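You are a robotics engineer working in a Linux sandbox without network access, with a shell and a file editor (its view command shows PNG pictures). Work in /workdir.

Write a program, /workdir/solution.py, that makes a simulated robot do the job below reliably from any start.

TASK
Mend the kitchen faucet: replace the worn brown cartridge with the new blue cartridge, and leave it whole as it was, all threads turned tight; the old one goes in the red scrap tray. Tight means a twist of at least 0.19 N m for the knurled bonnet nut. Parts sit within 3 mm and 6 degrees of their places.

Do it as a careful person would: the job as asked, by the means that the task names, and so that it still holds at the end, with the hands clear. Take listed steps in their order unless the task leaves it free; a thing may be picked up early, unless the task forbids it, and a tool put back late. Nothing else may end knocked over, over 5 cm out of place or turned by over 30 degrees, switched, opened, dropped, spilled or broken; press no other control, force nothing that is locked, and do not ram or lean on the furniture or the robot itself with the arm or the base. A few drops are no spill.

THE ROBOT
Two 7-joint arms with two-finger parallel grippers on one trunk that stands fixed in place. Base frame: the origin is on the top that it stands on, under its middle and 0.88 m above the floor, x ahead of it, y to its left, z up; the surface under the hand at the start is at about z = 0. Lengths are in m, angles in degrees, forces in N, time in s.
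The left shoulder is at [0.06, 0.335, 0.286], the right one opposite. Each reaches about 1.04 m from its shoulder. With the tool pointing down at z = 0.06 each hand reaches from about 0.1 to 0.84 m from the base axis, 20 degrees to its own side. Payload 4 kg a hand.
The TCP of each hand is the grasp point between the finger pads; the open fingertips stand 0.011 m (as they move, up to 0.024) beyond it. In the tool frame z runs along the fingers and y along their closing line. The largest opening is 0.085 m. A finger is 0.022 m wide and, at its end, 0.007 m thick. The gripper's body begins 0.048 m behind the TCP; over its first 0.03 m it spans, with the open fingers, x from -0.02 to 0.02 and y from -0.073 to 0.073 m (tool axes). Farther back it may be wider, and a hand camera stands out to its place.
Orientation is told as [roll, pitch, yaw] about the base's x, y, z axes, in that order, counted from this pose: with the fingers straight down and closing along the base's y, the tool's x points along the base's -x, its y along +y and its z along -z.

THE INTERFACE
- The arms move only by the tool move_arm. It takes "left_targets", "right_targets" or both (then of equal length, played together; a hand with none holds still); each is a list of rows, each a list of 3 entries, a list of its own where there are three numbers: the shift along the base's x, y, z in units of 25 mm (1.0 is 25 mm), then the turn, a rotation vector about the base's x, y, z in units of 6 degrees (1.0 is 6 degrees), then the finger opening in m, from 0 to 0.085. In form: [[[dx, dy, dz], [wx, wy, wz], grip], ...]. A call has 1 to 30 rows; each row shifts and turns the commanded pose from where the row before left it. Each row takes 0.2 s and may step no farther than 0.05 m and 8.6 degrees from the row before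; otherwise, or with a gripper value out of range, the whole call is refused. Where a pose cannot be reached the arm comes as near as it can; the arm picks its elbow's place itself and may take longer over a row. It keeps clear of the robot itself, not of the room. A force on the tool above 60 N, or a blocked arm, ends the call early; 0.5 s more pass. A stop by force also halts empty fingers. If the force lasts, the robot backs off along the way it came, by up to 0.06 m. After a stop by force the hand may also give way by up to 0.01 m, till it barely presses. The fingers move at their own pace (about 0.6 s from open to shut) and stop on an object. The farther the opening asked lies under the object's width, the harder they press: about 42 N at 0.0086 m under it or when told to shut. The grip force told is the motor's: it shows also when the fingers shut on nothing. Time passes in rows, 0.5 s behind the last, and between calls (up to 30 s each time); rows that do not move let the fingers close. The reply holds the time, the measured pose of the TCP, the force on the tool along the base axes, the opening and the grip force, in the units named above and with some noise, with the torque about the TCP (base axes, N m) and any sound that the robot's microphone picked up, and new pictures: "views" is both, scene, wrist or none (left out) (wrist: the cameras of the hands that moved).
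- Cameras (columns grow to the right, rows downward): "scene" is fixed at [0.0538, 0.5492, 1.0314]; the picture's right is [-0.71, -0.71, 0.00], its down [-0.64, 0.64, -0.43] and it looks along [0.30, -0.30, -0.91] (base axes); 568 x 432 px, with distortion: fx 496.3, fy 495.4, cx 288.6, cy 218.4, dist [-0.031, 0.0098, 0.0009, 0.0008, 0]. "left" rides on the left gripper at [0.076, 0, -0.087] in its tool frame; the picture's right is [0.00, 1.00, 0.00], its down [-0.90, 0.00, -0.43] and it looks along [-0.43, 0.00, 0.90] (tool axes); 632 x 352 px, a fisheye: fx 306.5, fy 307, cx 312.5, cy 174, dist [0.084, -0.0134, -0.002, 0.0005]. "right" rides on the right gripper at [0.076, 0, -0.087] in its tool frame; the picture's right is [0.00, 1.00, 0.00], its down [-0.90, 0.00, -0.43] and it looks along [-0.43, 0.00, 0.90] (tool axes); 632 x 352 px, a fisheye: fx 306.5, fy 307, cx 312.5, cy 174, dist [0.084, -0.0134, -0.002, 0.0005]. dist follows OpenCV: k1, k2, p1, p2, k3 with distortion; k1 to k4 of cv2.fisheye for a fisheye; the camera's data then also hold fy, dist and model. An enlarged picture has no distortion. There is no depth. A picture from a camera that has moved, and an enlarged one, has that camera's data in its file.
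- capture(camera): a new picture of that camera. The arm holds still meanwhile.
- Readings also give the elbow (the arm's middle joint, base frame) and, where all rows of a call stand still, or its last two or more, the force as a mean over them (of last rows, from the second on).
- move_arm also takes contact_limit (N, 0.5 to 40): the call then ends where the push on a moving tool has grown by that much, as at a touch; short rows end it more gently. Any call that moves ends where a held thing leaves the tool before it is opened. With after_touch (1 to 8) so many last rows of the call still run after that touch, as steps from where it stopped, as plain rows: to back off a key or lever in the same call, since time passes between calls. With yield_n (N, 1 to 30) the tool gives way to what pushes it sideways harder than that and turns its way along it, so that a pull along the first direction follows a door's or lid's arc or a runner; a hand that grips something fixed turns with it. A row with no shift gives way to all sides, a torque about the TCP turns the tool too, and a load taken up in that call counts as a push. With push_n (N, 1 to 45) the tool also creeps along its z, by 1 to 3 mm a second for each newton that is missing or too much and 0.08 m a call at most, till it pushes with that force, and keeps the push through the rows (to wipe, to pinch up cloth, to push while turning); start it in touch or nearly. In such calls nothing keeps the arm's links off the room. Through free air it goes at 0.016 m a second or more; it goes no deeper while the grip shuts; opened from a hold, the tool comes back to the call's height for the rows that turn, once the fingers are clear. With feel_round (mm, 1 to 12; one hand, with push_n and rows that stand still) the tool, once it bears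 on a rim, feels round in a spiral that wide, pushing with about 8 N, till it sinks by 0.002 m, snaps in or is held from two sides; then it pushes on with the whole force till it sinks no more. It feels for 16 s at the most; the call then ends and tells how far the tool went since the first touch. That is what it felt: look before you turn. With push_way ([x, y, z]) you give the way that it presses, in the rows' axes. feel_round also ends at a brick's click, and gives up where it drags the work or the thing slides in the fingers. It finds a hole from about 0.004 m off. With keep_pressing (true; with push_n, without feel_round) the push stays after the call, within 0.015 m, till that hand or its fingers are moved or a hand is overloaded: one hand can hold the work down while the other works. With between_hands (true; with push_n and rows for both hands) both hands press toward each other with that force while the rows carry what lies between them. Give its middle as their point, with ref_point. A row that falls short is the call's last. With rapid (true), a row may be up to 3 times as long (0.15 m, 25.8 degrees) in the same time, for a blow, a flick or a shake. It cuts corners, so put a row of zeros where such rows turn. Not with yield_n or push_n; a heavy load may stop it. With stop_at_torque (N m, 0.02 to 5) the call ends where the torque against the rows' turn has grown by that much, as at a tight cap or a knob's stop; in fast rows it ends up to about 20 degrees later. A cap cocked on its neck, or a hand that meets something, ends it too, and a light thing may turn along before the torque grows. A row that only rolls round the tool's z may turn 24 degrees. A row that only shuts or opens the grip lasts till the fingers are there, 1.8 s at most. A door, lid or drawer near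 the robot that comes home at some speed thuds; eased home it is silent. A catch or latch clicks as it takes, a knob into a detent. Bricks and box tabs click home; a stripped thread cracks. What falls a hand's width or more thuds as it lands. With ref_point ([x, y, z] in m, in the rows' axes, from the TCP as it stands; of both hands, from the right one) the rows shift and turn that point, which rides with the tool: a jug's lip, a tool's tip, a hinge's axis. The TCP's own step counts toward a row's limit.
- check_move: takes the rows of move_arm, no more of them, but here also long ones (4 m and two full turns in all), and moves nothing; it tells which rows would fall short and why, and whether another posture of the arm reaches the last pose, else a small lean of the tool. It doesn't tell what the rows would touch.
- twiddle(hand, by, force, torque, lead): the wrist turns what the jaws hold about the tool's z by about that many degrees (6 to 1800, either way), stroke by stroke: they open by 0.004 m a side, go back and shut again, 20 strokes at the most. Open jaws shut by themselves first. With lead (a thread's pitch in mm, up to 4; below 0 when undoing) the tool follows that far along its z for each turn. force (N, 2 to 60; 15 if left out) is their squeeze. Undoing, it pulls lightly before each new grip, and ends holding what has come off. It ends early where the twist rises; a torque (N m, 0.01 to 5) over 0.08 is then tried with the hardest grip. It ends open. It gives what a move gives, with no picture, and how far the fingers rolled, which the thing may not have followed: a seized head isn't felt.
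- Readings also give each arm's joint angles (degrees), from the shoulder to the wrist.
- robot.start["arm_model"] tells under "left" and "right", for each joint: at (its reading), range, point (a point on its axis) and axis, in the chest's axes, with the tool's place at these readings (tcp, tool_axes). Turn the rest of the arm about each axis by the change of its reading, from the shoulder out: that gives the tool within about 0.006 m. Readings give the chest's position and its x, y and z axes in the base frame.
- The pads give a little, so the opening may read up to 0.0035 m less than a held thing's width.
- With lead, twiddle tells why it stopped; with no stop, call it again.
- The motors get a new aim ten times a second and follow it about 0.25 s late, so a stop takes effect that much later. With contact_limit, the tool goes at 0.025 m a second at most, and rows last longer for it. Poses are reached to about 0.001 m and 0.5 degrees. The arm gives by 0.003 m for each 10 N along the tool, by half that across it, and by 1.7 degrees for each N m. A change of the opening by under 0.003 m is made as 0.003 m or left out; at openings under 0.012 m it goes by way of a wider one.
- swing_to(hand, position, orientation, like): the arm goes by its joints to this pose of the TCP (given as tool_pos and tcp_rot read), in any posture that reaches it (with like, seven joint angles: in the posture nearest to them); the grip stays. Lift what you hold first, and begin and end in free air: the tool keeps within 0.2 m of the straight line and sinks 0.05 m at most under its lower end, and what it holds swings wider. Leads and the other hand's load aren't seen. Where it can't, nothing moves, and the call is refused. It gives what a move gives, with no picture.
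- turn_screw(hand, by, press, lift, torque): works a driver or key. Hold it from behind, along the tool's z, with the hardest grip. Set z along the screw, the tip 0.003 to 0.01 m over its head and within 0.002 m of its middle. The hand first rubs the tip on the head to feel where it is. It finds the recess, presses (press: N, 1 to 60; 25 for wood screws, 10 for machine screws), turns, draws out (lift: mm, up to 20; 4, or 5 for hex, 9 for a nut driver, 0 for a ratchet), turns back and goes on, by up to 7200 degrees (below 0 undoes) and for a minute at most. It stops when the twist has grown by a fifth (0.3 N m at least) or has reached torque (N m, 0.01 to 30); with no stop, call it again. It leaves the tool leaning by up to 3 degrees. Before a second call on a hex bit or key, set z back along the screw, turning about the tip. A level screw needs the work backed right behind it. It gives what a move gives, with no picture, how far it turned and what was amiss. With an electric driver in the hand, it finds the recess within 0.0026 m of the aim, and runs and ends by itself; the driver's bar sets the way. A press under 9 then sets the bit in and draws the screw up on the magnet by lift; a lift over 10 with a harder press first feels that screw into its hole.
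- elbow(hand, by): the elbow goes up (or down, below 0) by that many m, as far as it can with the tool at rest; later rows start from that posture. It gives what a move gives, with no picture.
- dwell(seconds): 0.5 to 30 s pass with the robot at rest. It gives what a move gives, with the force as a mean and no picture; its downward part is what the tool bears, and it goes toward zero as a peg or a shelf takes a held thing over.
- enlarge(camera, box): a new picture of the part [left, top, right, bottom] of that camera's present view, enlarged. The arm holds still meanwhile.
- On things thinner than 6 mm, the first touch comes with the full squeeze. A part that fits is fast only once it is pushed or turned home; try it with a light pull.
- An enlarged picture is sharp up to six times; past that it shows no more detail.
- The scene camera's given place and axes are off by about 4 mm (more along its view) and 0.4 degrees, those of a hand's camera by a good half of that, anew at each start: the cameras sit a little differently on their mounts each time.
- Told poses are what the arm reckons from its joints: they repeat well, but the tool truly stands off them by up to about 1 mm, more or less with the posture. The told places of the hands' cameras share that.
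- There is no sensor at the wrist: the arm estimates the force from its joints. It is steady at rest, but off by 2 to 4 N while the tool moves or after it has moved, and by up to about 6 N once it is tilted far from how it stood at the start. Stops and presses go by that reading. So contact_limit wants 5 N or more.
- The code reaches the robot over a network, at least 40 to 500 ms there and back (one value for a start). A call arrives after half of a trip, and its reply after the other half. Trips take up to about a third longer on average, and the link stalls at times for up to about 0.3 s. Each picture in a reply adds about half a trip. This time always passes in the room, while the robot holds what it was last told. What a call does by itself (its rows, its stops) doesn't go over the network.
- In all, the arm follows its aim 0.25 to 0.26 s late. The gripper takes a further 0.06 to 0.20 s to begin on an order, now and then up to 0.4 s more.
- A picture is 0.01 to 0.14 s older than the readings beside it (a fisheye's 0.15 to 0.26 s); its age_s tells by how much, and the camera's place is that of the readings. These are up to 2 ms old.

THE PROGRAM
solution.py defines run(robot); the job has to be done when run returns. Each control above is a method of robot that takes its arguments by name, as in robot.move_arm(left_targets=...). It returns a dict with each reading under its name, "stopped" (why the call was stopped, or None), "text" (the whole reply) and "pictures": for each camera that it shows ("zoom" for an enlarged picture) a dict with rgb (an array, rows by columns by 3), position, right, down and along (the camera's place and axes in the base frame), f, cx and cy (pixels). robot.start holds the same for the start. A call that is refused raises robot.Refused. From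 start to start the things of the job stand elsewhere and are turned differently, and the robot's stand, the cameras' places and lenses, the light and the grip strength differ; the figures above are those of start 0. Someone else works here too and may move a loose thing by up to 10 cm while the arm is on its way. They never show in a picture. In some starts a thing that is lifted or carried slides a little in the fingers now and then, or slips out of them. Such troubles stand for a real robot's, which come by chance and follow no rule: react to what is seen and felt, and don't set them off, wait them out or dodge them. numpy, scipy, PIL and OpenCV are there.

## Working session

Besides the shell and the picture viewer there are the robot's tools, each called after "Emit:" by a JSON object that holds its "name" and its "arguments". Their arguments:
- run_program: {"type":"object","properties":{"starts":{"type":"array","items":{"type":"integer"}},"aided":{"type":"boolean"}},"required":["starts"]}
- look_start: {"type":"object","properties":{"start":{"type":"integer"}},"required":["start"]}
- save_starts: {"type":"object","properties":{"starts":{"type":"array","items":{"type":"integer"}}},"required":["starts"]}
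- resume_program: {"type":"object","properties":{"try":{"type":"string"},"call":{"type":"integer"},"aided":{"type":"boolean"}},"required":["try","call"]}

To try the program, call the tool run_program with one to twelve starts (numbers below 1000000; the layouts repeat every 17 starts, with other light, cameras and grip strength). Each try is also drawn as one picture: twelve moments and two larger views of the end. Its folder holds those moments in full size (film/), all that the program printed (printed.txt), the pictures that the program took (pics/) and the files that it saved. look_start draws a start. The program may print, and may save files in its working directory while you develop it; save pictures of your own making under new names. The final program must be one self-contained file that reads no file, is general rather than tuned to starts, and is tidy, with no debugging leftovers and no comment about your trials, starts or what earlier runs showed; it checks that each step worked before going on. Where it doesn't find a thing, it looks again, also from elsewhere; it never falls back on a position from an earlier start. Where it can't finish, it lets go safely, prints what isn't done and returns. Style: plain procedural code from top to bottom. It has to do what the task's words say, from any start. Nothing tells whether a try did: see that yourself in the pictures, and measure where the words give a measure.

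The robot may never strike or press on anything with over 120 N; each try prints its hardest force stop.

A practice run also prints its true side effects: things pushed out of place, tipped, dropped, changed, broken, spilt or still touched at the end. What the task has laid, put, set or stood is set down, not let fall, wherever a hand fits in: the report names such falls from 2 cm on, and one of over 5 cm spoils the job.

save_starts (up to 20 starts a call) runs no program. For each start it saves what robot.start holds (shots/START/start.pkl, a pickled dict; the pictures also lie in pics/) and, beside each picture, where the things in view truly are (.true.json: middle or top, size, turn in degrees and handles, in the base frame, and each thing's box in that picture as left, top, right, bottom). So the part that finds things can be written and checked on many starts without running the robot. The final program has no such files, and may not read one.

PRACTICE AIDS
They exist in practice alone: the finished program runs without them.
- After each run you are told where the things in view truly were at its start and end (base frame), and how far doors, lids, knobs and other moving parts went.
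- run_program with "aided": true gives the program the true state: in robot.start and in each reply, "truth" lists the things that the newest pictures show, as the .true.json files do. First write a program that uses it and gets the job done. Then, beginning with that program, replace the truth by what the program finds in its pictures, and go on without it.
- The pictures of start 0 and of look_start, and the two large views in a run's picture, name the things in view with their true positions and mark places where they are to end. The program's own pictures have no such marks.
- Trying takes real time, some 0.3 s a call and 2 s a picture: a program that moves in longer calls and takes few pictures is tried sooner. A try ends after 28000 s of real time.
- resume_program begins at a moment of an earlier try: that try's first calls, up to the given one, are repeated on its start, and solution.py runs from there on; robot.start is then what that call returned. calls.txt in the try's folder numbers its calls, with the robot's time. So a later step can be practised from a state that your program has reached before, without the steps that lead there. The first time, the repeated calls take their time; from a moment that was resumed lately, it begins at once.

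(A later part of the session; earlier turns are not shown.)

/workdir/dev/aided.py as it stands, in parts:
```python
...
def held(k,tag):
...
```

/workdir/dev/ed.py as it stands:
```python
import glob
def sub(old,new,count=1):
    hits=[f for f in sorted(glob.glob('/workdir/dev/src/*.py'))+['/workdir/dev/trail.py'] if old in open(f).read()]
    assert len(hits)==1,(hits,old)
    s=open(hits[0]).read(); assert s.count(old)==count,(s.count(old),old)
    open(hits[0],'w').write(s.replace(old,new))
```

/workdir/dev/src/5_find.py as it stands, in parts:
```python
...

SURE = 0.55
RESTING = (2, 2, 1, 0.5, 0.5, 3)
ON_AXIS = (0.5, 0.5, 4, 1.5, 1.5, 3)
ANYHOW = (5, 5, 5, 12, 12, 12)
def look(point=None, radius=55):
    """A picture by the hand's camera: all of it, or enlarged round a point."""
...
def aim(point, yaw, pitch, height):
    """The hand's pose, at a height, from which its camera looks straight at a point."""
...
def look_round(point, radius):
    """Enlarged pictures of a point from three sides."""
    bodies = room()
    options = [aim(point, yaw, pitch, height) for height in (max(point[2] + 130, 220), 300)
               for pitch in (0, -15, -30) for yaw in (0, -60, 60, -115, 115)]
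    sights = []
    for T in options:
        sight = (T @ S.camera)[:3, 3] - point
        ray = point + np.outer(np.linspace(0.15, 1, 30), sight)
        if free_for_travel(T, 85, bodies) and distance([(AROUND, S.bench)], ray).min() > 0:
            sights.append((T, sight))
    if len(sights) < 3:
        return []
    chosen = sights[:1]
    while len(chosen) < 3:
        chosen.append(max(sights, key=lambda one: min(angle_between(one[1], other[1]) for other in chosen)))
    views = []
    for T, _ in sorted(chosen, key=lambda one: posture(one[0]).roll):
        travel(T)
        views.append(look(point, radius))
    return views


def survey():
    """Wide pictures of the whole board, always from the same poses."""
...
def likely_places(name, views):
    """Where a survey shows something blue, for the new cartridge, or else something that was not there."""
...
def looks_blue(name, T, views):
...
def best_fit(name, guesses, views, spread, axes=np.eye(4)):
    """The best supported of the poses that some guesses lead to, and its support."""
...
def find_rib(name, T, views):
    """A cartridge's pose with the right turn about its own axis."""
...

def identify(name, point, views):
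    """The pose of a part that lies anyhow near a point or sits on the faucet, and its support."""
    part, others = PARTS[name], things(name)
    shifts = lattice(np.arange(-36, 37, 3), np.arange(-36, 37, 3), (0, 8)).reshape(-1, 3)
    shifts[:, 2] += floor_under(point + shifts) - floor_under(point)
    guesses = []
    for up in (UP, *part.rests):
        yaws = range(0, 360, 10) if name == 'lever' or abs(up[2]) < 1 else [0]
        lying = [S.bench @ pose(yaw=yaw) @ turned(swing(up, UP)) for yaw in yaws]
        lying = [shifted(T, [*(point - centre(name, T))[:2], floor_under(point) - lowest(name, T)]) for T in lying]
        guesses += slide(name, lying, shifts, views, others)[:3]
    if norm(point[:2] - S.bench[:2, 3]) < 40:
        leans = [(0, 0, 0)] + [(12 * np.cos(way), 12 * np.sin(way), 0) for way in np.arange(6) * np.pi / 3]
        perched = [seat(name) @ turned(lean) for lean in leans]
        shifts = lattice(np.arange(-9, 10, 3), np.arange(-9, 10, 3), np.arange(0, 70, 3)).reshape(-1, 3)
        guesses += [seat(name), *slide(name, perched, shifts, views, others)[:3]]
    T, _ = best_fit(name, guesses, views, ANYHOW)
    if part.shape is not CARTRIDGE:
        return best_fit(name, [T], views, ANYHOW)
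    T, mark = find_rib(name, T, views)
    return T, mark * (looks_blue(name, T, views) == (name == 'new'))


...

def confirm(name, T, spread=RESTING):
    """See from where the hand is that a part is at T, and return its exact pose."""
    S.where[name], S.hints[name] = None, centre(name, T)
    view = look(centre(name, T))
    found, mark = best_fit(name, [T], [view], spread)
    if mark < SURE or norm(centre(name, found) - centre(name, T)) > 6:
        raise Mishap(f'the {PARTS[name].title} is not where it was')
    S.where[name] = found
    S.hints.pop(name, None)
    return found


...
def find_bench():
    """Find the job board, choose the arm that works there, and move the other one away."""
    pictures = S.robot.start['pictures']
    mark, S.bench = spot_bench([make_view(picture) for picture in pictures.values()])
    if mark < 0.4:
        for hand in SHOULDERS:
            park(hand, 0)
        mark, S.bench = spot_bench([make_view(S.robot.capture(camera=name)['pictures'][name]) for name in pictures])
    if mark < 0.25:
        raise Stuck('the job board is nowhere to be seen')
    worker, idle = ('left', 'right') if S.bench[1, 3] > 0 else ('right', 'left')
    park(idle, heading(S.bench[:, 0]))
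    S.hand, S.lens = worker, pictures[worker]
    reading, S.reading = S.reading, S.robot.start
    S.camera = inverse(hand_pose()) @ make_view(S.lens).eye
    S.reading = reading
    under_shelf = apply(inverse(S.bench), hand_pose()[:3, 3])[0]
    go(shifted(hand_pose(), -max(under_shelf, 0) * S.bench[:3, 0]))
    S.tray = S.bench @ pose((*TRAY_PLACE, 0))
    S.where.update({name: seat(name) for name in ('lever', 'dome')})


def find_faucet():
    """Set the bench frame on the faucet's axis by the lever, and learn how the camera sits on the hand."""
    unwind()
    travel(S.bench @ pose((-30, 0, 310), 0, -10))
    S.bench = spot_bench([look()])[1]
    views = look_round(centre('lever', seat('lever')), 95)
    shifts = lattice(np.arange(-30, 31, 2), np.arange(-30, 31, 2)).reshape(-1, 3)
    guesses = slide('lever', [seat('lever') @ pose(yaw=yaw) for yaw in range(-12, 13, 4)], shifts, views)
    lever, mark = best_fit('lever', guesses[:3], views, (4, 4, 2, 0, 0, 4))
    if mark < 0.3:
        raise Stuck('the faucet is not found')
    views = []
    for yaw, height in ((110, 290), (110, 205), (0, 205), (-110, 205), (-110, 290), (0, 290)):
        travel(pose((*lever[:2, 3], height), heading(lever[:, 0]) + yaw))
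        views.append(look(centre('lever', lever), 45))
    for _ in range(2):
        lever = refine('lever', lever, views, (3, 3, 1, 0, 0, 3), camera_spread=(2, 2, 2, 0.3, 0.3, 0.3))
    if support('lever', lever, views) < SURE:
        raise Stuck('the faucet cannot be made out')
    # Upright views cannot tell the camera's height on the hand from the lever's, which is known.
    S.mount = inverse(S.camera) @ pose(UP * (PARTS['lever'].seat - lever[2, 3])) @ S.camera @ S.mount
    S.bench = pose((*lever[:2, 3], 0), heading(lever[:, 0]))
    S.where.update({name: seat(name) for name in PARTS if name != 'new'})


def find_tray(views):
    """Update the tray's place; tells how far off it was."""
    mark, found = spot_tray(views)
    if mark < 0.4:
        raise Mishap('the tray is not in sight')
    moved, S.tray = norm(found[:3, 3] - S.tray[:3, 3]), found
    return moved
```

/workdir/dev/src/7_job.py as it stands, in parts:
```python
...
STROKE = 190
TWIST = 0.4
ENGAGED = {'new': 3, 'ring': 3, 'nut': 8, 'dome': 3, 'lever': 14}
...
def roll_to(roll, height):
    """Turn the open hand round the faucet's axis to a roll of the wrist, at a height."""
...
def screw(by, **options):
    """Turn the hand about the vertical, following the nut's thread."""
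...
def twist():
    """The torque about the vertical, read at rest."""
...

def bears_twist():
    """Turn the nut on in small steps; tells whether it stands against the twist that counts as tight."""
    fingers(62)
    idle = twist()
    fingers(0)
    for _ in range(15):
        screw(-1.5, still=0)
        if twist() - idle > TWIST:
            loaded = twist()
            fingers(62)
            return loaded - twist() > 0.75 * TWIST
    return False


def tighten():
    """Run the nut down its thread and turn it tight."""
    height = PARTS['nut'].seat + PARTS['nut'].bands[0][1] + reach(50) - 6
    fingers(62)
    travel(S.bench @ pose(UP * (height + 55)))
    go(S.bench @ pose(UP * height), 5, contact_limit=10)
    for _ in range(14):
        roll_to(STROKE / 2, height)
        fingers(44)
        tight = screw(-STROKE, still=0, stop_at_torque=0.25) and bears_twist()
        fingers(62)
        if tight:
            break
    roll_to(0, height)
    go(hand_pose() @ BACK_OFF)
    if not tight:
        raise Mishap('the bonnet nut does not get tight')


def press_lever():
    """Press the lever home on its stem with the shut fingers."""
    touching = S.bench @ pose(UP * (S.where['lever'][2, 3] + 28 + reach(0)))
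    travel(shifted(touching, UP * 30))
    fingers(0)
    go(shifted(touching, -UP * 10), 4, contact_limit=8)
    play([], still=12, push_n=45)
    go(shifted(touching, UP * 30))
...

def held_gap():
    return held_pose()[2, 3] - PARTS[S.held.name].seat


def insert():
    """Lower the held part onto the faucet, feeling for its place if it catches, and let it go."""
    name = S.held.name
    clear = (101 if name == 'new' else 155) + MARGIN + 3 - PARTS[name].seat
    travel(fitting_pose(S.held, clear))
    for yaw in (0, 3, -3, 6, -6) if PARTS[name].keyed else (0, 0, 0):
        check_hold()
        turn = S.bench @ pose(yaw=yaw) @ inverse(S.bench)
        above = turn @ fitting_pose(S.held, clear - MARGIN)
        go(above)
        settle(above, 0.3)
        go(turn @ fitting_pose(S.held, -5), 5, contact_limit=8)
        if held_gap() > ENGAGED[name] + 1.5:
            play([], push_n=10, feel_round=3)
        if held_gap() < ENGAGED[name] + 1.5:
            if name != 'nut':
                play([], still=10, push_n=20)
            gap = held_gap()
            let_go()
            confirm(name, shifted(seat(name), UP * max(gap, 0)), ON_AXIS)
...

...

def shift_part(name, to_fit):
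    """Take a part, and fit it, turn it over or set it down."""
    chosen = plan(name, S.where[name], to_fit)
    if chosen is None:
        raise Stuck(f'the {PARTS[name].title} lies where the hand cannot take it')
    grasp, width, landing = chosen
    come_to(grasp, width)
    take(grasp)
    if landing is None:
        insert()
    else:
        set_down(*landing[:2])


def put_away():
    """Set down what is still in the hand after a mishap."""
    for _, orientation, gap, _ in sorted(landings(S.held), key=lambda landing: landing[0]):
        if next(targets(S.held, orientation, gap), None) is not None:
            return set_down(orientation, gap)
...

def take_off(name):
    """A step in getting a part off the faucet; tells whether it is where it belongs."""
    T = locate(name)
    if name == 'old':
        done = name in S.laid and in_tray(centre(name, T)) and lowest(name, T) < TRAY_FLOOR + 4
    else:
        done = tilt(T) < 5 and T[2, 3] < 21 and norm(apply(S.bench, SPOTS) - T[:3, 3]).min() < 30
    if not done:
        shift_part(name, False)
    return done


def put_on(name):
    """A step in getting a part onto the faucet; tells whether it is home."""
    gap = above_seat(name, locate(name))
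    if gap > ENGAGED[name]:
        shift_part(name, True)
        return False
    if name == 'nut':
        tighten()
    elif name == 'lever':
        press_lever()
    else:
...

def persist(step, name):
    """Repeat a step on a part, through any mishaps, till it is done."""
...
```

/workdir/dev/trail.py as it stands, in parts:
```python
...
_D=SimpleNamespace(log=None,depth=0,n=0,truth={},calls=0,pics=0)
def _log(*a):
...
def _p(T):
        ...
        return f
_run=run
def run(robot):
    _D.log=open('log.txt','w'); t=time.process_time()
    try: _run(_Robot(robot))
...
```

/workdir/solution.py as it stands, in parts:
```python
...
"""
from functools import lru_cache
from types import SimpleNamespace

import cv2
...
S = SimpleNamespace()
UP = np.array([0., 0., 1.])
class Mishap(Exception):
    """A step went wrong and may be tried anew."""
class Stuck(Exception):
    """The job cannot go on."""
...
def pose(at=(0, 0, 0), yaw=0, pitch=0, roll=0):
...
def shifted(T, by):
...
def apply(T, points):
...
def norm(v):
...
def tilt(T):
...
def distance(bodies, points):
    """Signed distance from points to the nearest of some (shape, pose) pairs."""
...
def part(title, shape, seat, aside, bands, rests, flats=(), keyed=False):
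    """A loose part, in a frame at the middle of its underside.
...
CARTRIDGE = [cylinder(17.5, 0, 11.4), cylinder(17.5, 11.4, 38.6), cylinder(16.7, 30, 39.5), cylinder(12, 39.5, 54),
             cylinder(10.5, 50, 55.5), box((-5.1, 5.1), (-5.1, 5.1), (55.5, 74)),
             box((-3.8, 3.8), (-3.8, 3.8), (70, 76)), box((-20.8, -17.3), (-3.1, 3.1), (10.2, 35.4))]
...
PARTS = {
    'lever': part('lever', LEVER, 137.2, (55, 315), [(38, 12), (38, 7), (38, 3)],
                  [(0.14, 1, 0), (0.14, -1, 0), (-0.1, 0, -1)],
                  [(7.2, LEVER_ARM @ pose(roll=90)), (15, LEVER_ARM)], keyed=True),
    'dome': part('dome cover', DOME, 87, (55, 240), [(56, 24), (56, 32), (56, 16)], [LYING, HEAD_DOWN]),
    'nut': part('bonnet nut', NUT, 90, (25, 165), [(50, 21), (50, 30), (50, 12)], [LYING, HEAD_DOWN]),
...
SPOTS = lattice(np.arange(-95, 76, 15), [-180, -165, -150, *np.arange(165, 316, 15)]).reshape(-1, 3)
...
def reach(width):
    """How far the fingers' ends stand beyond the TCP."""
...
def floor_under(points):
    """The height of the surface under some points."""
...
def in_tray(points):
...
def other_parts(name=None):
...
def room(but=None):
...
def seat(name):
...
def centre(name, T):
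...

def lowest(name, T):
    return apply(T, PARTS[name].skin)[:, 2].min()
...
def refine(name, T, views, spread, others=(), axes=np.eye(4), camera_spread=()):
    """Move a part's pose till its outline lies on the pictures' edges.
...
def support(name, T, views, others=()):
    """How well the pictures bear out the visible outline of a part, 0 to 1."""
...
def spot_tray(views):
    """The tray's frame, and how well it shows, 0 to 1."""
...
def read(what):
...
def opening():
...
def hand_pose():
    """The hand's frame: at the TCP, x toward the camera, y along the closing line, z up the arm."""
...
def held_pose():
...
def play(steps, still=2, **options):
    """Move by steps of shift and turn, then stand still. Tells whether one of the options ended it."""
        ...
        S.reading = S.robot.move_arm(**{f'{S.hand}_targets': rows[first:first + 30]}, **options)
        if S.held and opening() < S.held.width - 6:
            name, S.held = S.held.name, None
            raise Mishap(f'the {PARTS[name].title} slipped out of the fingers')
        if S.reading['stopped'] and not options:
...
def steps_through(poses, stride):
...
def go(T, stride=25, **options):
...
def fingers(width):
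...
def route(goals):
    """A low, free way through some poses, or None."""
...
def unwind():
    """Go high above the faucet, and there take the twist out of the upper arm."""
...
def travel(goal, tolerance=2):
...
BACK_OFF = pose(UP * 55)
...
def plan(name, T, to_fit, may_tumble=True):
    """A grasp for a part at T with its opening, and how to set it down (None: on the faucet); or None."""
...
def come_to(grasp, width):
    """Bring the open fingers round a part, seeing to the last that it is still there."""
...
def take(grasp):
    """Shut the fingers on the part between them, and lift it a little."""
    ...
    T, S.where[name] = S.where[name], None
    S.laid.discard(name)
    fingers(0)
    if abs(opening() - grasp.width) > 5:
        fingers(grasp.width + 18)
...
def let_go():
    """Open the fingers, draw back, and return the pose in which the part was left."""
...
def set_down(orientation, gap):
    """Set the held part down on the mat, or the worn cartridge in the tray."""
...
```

View /workdir/pics/show.png

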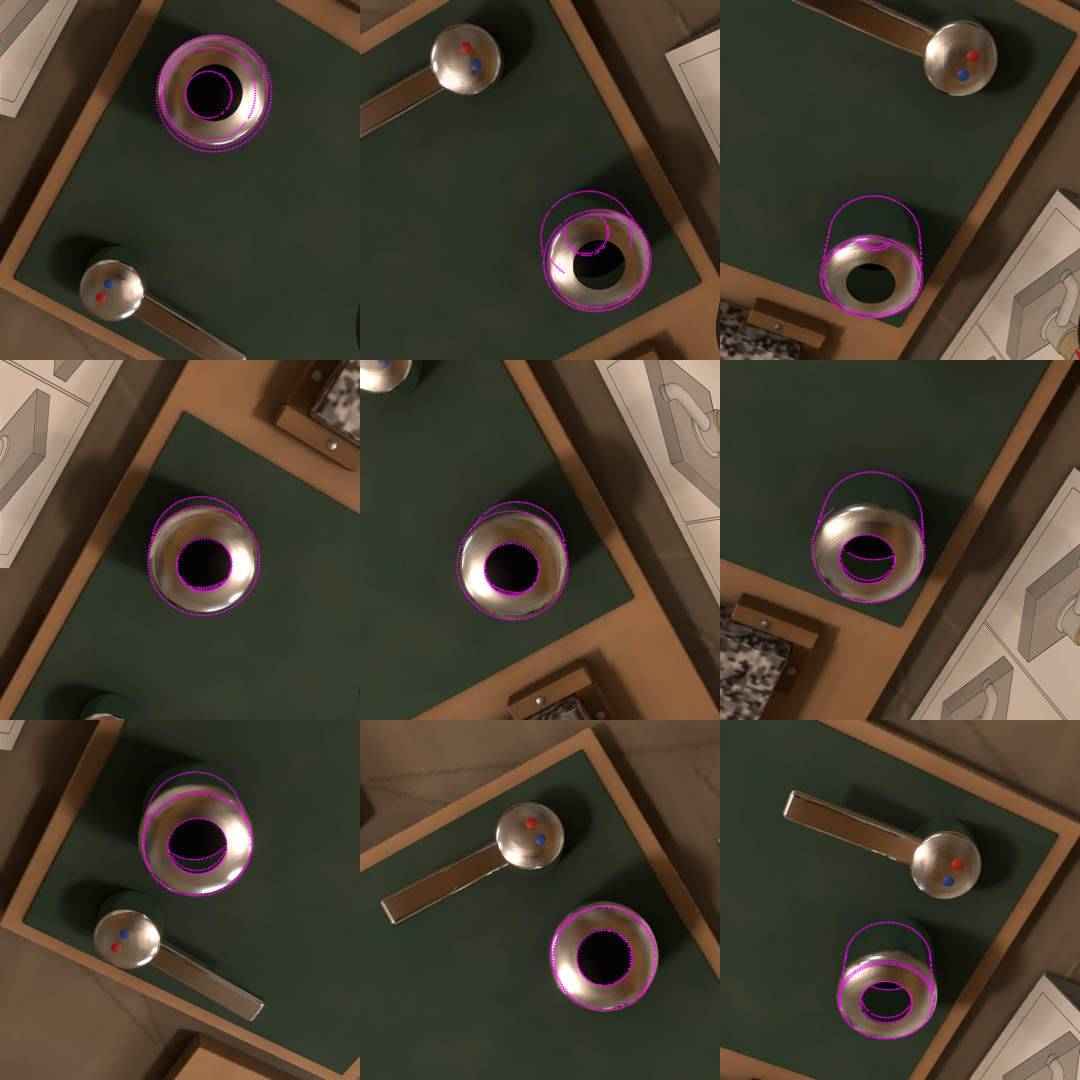

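```bash
cd /workdir && python3 - <<'EOF'
import sys; sys.path.insert(0,'/workdir/dev')
from ed import sub
def between(f,a,b,new):
    s=open(f).read(); i=s.index(a); j=s.index(b,i) if b else len(s)
    open(f,'w').write(s[:i]+new+s[j:])
open('/workdir/dev/ed.py','a').write('''
def between(a,b,new):
    hits=[f for f in sorted(glob.glob('/workdir/dev/src/*.py'))+['/workdir/dev/trail.py'] if a in open(f).read()]
    assert len(hits)==1,(hits,a)
    s=open(hits[0]).read(); i=s.index(a); j=s.index(b,i+1) if b else len(s)
    open(hits[0],'w').write(s[:i]+new+s[j:])
''')
F='/workdir/dev/src/5_find.py'
between(F,"    T, _ = best_fit(name, guesses, views, ANYHOW)","def confirm(",'''    fits = [refine(name, T, views, ANYHOW, others) for T in guesses]
    T, mark = best_fit(name, [T for T in fits if can_rest(name, T)] or fits, views, ANYHOW)
    if part.shape is CARTRIDGE:
        T, mark = find_rib(name, T, views)
        mark *= looks_blue(name, T, views) == (name == 'new')
    return T, mark * can_rest(name, T)


def inspect(name, point):
    """Look for a part at a point, and once more if it shows off to the side: its pose and support."""
    for _ in range(2):
        try:
            T, mark = identify(name, point, look_round(point, 95))
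        except Mishap:
            return None, 0
        if mark < 0.35 or norm((centre(name, T) - point)[:2]) < 25:
            break
        point = centre(name, T)
    return T, mark


def places_to_look(name):
    if name in S.hints:
        yield S.hints.pop(name)
    yield from likely_places(name, survey())
    yield centre(name, seat(name))


def locate(name):
    """The pose of a part, which is looked for if it is not known."""
    for _ in range(3):
        if S.where[name] is None:
            fingers(85)
            best = LIKELY
            for place in places_to_look(name):
                T, mark = inspect(name, place)
                if mark > best:
                    best, S.where[name] = mark, T
                if mark > SURE:
                    break
    if S.where[name] is None:
        raise Stuck(f'the {PARTS[name].title} is nowhere to be seen')
    return S.where[name]


''')
sub('''def identify(name, point, views):''','''def can_rest(name, T):
    """Whether a part at T is on the faucet, or lies on something without sinking into anything."""
    on_faucet = norm((centre(name, T) - S.bench[:3, 3])[:2]) < 20 and lowest(name, T) > PARTS[name].seat - 4
    return on_faucet or abs(distance(room(name), apply(T, PARTS[name].skin)).min()) < 5


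def identify(name, point, views):''')
sub("SURE = 0.55\n","LIKELY, SURE = 0.45, 0.6\n")
sub("if mark < SURE or norm(centre(name, found)","if mark < LIKELY or norm(centre(name, found)")
sub("if support('lever', lever, views) < SURE:","if support('lever', lever, views) < LIKELY:")
sub("""    if len(sights) < 3:
        return []
""","""    if len(sights) < 3:
        raise Mishap('the camera cannot get round the place')
""")
between(F,"def find_tray(views)",None,'''def find_tray(views):
    """Update the tray's place; tells how far off it was."""
    mark, found = spot_tray(views)
    if mark < 0.4:
        raise Mishap('the tray is not in sight')
    moved, S.tray = norm(found[:3, 3] - S.tray[:3, 3]), found
    return moved


def take_stock():
    """Find the tray and the new cartridge, and keep pictures of how the board looks before the work."""
    S.first_views = survey()
    find_tray(S.first_views[:1])
    for place in islice(likely_places('new', S.first_views), 1):
        S.hints['new'] = place
    locate('new')
    S.first_parts = other_parts()
    return True


''')
sub("from functools import lru_cache\n","from functools import lru_cache\nfrom itertools import islice\n")
sub("raise Stuck('the faucet is not found')","raise Mishap('the faucet is not found')")
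sub("raise Stuck('the faucet cannot be made out')","raise Mishap('the faucet cannot be made out')")
sub("""    S.where.update({name: seat(name) for name in PARTS if name != 'new'})
""","""    S.where.update({name: seat(name) for name in PARTS if name != 'new'})
    return True
""")
sub("""    unwind()
    travel(S.bench @ pose((-30, 0, 310), 0, -10))""","""    S.mount = np.eye(4)
    unwind()
    travel(S.bench @ pose((-30, 0, 310), 0, -10))""")
# slips and sounds
sub("""        if S.held and opening() < S.held.width - 6:
            name, S.held = S.held.name, None
""","""        S.snapped |= 'snap' in str(S.reading.get('heard'))
        if S.held and opening() < S.held.width - 6:
            name = S.held.name
            S.hints[name], S.held = below(name, centre(name, held_pose())), None
""")
sub('''def lowest(name, T):''','''def below(name, point):
    """About where a part comes down when it falls from a point."""
    if norm((point - S.bench[:3, 3])[:2]) < 25:
        return centre(name, seat(name))
    return np.r_[point[:2], floor_under(point) + 15]


def lowest(name, T):''')
sub("""    S.laid.discard(name)
""","""    S.laid.discard(name)
    S.snapped = False
""")
J='/workdir/dev/src/7_job.py'
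between(J,"def bears_twist","def held_gap",'''def bears_twist():
    """Turn the nut on in small steps; tells whether it stands against the twist that counts as tight."""
    fingers(62)
    idle = twist()
    fingers(0)
    for _ in range(12):
        screw(-2, still=0)
        if twist() - idle > TWIST + 0.1:
            break
    loaded = twist()
    fingers(62)
    return loaded - twist() > TWIST


def tighten():
    """Run the nut down its thread till it has twice proved tight."""
    height = PARTS['nut'].seat + PARTS['nut'].bands[0][1] + reach(50) - 6
    fingers(62)
    travel(S.bench @ pose(UP * (height + 55)))
    go(S.bench @ pose(UP * height), 5, contact_limit=10)
    proofs = 0
    for _ in range(20):
        roll_to(STROKE / 2, height)
        fingers(44)
        proofs += screw(-STROKE, still=0, stop_at_torque=0.25) and bears_twist()
        fingers(62)
        if proofs == 2:
            break
    roll_to(0, height)
    go(hand_pose() @ BACK_OFF)
    if not proofs:
        S.where['nut'], S.hints['nut'] = None, centre('nut', seat('nut'))
        raise Mishap('the bonnet nut does not get tight')


def press_lever():
    """Press the lever onto its stem with the shut fingers, harder and harder till it snaps home."""
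    touching = S.bench @ pose(UP * (S.where['lever'][2, 3] + 28 + reach(0)))
    travel(shifted(touching, UP * 30))
    fingers(0)
    for most in (52, 55, 57):
        go(shifted(touching, -UP * 20), 4, contact_limit=8)
        play([], still=12, push_n=45)
        for _ in range(8):
            if not S.snapped and norm(np.array(read('contact_force'))) < most:
                play([(0, 0, -0.8, 0, 0, 0)], still=3)
        go(shifted(touching, UP * 30))
        if S.snapped:
            break
    fingers(70)


''')
sub("TWIST = 0.4","TWIST = 0.3")
sub("""        if held_gap() > ENGAGED[name] + 1.5:
            play([], push_n=10, feel_round=3)""","""        play([], still=5, push_n=12)
        if held_gap() > ENGAGED[name] + 1.5:
            play([], push_n=10, feel_round=3)""")
between(J,"def shift_part","def put_away",'''def shift_part(name, to_fit):
    """Take a part, and fit it, turn it over or set it down."""
    chosen = plan(name, S.where[name], to_fit)
    if chosen is None:
        S.where[name], S.hints[name] = None, centre(name, S.where[name])
        chosen = plan(name, locate(name), to_fit)
    if chosen is None:
        raise Stuck(f'the {PARTS[name].title} lies where the hand cannot take it')
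    grasp, width, landing = chosen
    come_to(grasp, width)
    take(grasp)
    if landing is None:
        insert()
    else:
        set_down(*landing[:2])


''')
between(J,"def take_off","def put_on",'''def take_off(name):
    """A step in getting a part from the faucet onto the board; tells whether it stands there."""
    T = locate(name)
    done = tilt(T) < 5 and T[2, 3] < 21 and norm(apply(S.bench, SPOTS) - T[:3, 3]).min() < 30
    if not done:
        shift_part(name, False)
    return done


def scrap(name):
    """A step in getting a part into the tray; tells whether it has been set down there."""
    T = locate(name)
    if not in_tray(centre(name, T)) or (name not in S.laid and plan(name, T, False)):
        shift_part(name, False)
        return False
    fingers(85)
    travel(aim(S.tray[:3, 3], 0, 0, 220))
    find_tray([look()])
    return in_tray(centre(name, confirm(name, T)))


''')
between(J,"def persist",None,'''def persist(step, *names):
    """Repeat a step, through any mishaps, till it tells that it is done."""
    for _ in range(16):
        try:
            if S.held:
                put_away()
            if step(*names):
                return
        except Mishap as mishap:
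            print(f'Trying anew: {mishap}.')
    raise Stuck('a step keeps going wrong')


def withdraw():
    """Lower what is held till it stands, let it go, and take the hand clear."""
    if S.held:
        go(shifted(hand_pose(), -UP * (lowest(S.held.name, held_pose()) + 5)), 5, contact_limit=6)
        let_go()
    if S.hand:
        fingers(min(opening() + 12, 85))
        go(shifted(hand_pose(), UP * max(270 - hand_pose()[2, 3], 0)))


def run(robot):
    S.__dict__.update(robot=robot, reading=robot.start, hand=None, held=None, snapped=False,
                      where=dict.fromkeys(PARTS), hints={}, laid=set())
    steps = [('find the job board', find_bench),
             ('find the faucet', find_faucet),
             ('find the tray and the new cartridge', take_stock),
             *[(f'take off the {PARTS[name].title}', take_off, name) for name in ('lever', 'dome', 'nut', 'ring')],
             ('scrap the worn cartridge', scrap, 'old'),
             *[(f'fit the {PARTS[name].title}', put_on, name) for name in ('new', 'ring', 'nut', 'dome', 'lever')],
             ('see that the worn cartridge is still in the tray', scrap, 'old')]
    try:
        while steps:
            persist(*steps[0][1:])
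            steps.pop(0)
        print('The faucet is mended.')
    except (Stuck, robot.Refused) as trouble:
        print(f"Stopped: {trouble}. Not done: {', '.join(step[0] for step in steps)}.")
    try:
        withdraw()
    except (Mishap, robot.Refused) as trouble:
        print(f'The hand is not clear: {trouble}.')
''')
sub("""    S.where.update({name: seat(name) for name in ('lever', 'dome')})
""","""    S.where.update({name: seat(name) for name in ('lever', 'dome')})
    return True
""")
# drop injection for practice
sub("_run=run\n",'''_follow=follow_route
def follow_route(goal):
    if S.held and _D.drops>0 and _D.rng.random()<_DROP.get(S.held.name,0) and norm((goal-hand_pose())[:2,3])>60:
        way=route([goal])
        if way:
            _D.drops-=1; steps=steps_through(way,30); k=_D.rng.integers(1,len(steps)); g=S.grip
            rows=[[(np.array(s[:3])/25).tolist(),(np.array(s[3:])/6).tolist(),(g if i<k else S.held.width+14)/1000] for i,s in enumerate(steps[:k+2])]
            for i in range(0,len(rows),30): S.reading=S.robot.move_arm(**{S.hand+'_targets':rows[i:i+30]})
            _log('DROP',S.held.name,_p(held_pose())); fingers(0)
    _follow(goal)
_run=run
''')
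sub("_D.log=open('log.txt','w');","_D.log=open('log.txt','w'); _D.drops=3; _D.rng=np.random.default_rng(int(robot.start['pictures']['scene']['rgb'].sum()));")
EOF
cat > dev/mk.sh <<'EOF'
cd /workdir; cat dev/src/*.py dev/trail.py > solution.py; echo "_DROP=${1:-{\}}" >> solution.py; python3 -c "exec(open('solution.py').read())"; tail -1 solution.py
EOF
sed -i 's/ put_on / put_on /' dev/sum.py; sh dev/mk.sh "dict.fromkeys(PARTS,0.3)"; python3 dev/t12.py runs/013_start9/d*ident_dome.pkl runs/016_start5/d*ident*.pkl runs/016_start9/d*ident*.pkl
```

```text
_DROP=dict.fromkeys(PARTS,0.3)
uns/013_start9/d005_ident_dome.pkl was 0.44 now 0.34 [110.42 309.64  44.31] t90 2s
uns/013_start9/d006_ident_dome.pkl was 0.32 now 0.30 [ -33.68 -343.53   53.01] t85 3s
uns/013_start9/d007_ident_dome.pkl was 0.72 now 0.00 [129.39 587.06  13.84] t87 3s
runs/016_start5/d002_ident_new.pkl was 0.77 now 0.78 [  25.38 -150.03   14.83] t0 8s
runs/016_start5/d004_ident_nut.pkl was 0.27 now 0.30 [ 60.41 240.88  56.34] t174 3s
runs/016_start5/d005_ident_nut.pkl was 0.36 now 0.00 [ 68.53 315.52  41.39] t90 3s
runs/016_start5/d006_ident_nut.pkl was 0.53 now 0.00 [-24.47 589.04  18.51] t88 3s
runs/016_start5/d007_ident_nut.pkl was 0.54 now 0.54 [ 55.04 242.12  23.73] t1 3s
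runs/016_start5/d008_ident_nut.pkl was 0.75 now 0.76 [-0.31 -0.36 93.  ] t0 3s
runs/016_start5/d010_ident_new.pkl was 0.79 now 0.79 [  39.2  -157.4    15.24] t0 8s
uns/016_start5/d012_ident_dome.pkl was 0.46 now 0.46 [ 63.08 191.35  62.19] t178 2s
uns/016_start5/d014_ident_dome.pkl was 0.62 now 0.62 [ 63.26 190.66  16.97] t0 2s
runs/016_start9/d002_ident_new.pkl was 0.73 now 0.73 [  26.16 -191.47   15.27] t0 7s
ns/016_start9/d004_ident_lever.pkl was 0.70 now 0.70 [ 43.73 224.67  17.12] t0 7s
runs/016_start9/d006_ident_nut.pkl was 0.20 now 0.20 [ 16.65 157.01  42.68] t90 3s
runs/016_start9/d008_ident_nut.pkl was 0.80 now 0.80 [ 82.82 166.63  17.25] t0 2s
```

```bash
cd /workdir && python3 - <<'EOF'
import sys; sys.path.insert(0,'/workdir/dev')
from ed import *
between("def can_rest","def identify",'''def can_rest(name, T):
    """Whether a part at T is on the faucet, or lies on something without being inside anything."""
    middle = centre(name, T)
    if norm((middle - S.bench[:3, 3])[:2]) < 20:
        return lowest(name, T) > PARTS[name].seat - 4
    taken = any(norm(middle - centre(other, at)) < 20 for other, at in S.where.items() if at is not None)
    return not taken and abs(distance(room(name), apply(T, PARTS[name].skin)).min()) < 5


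''')
EOF
sh dev/mk.sh "dict.fromkeys(PARTS,0.3)"
```

```text
_DROP=dict.fromkeys(PARTS,0.3)
```

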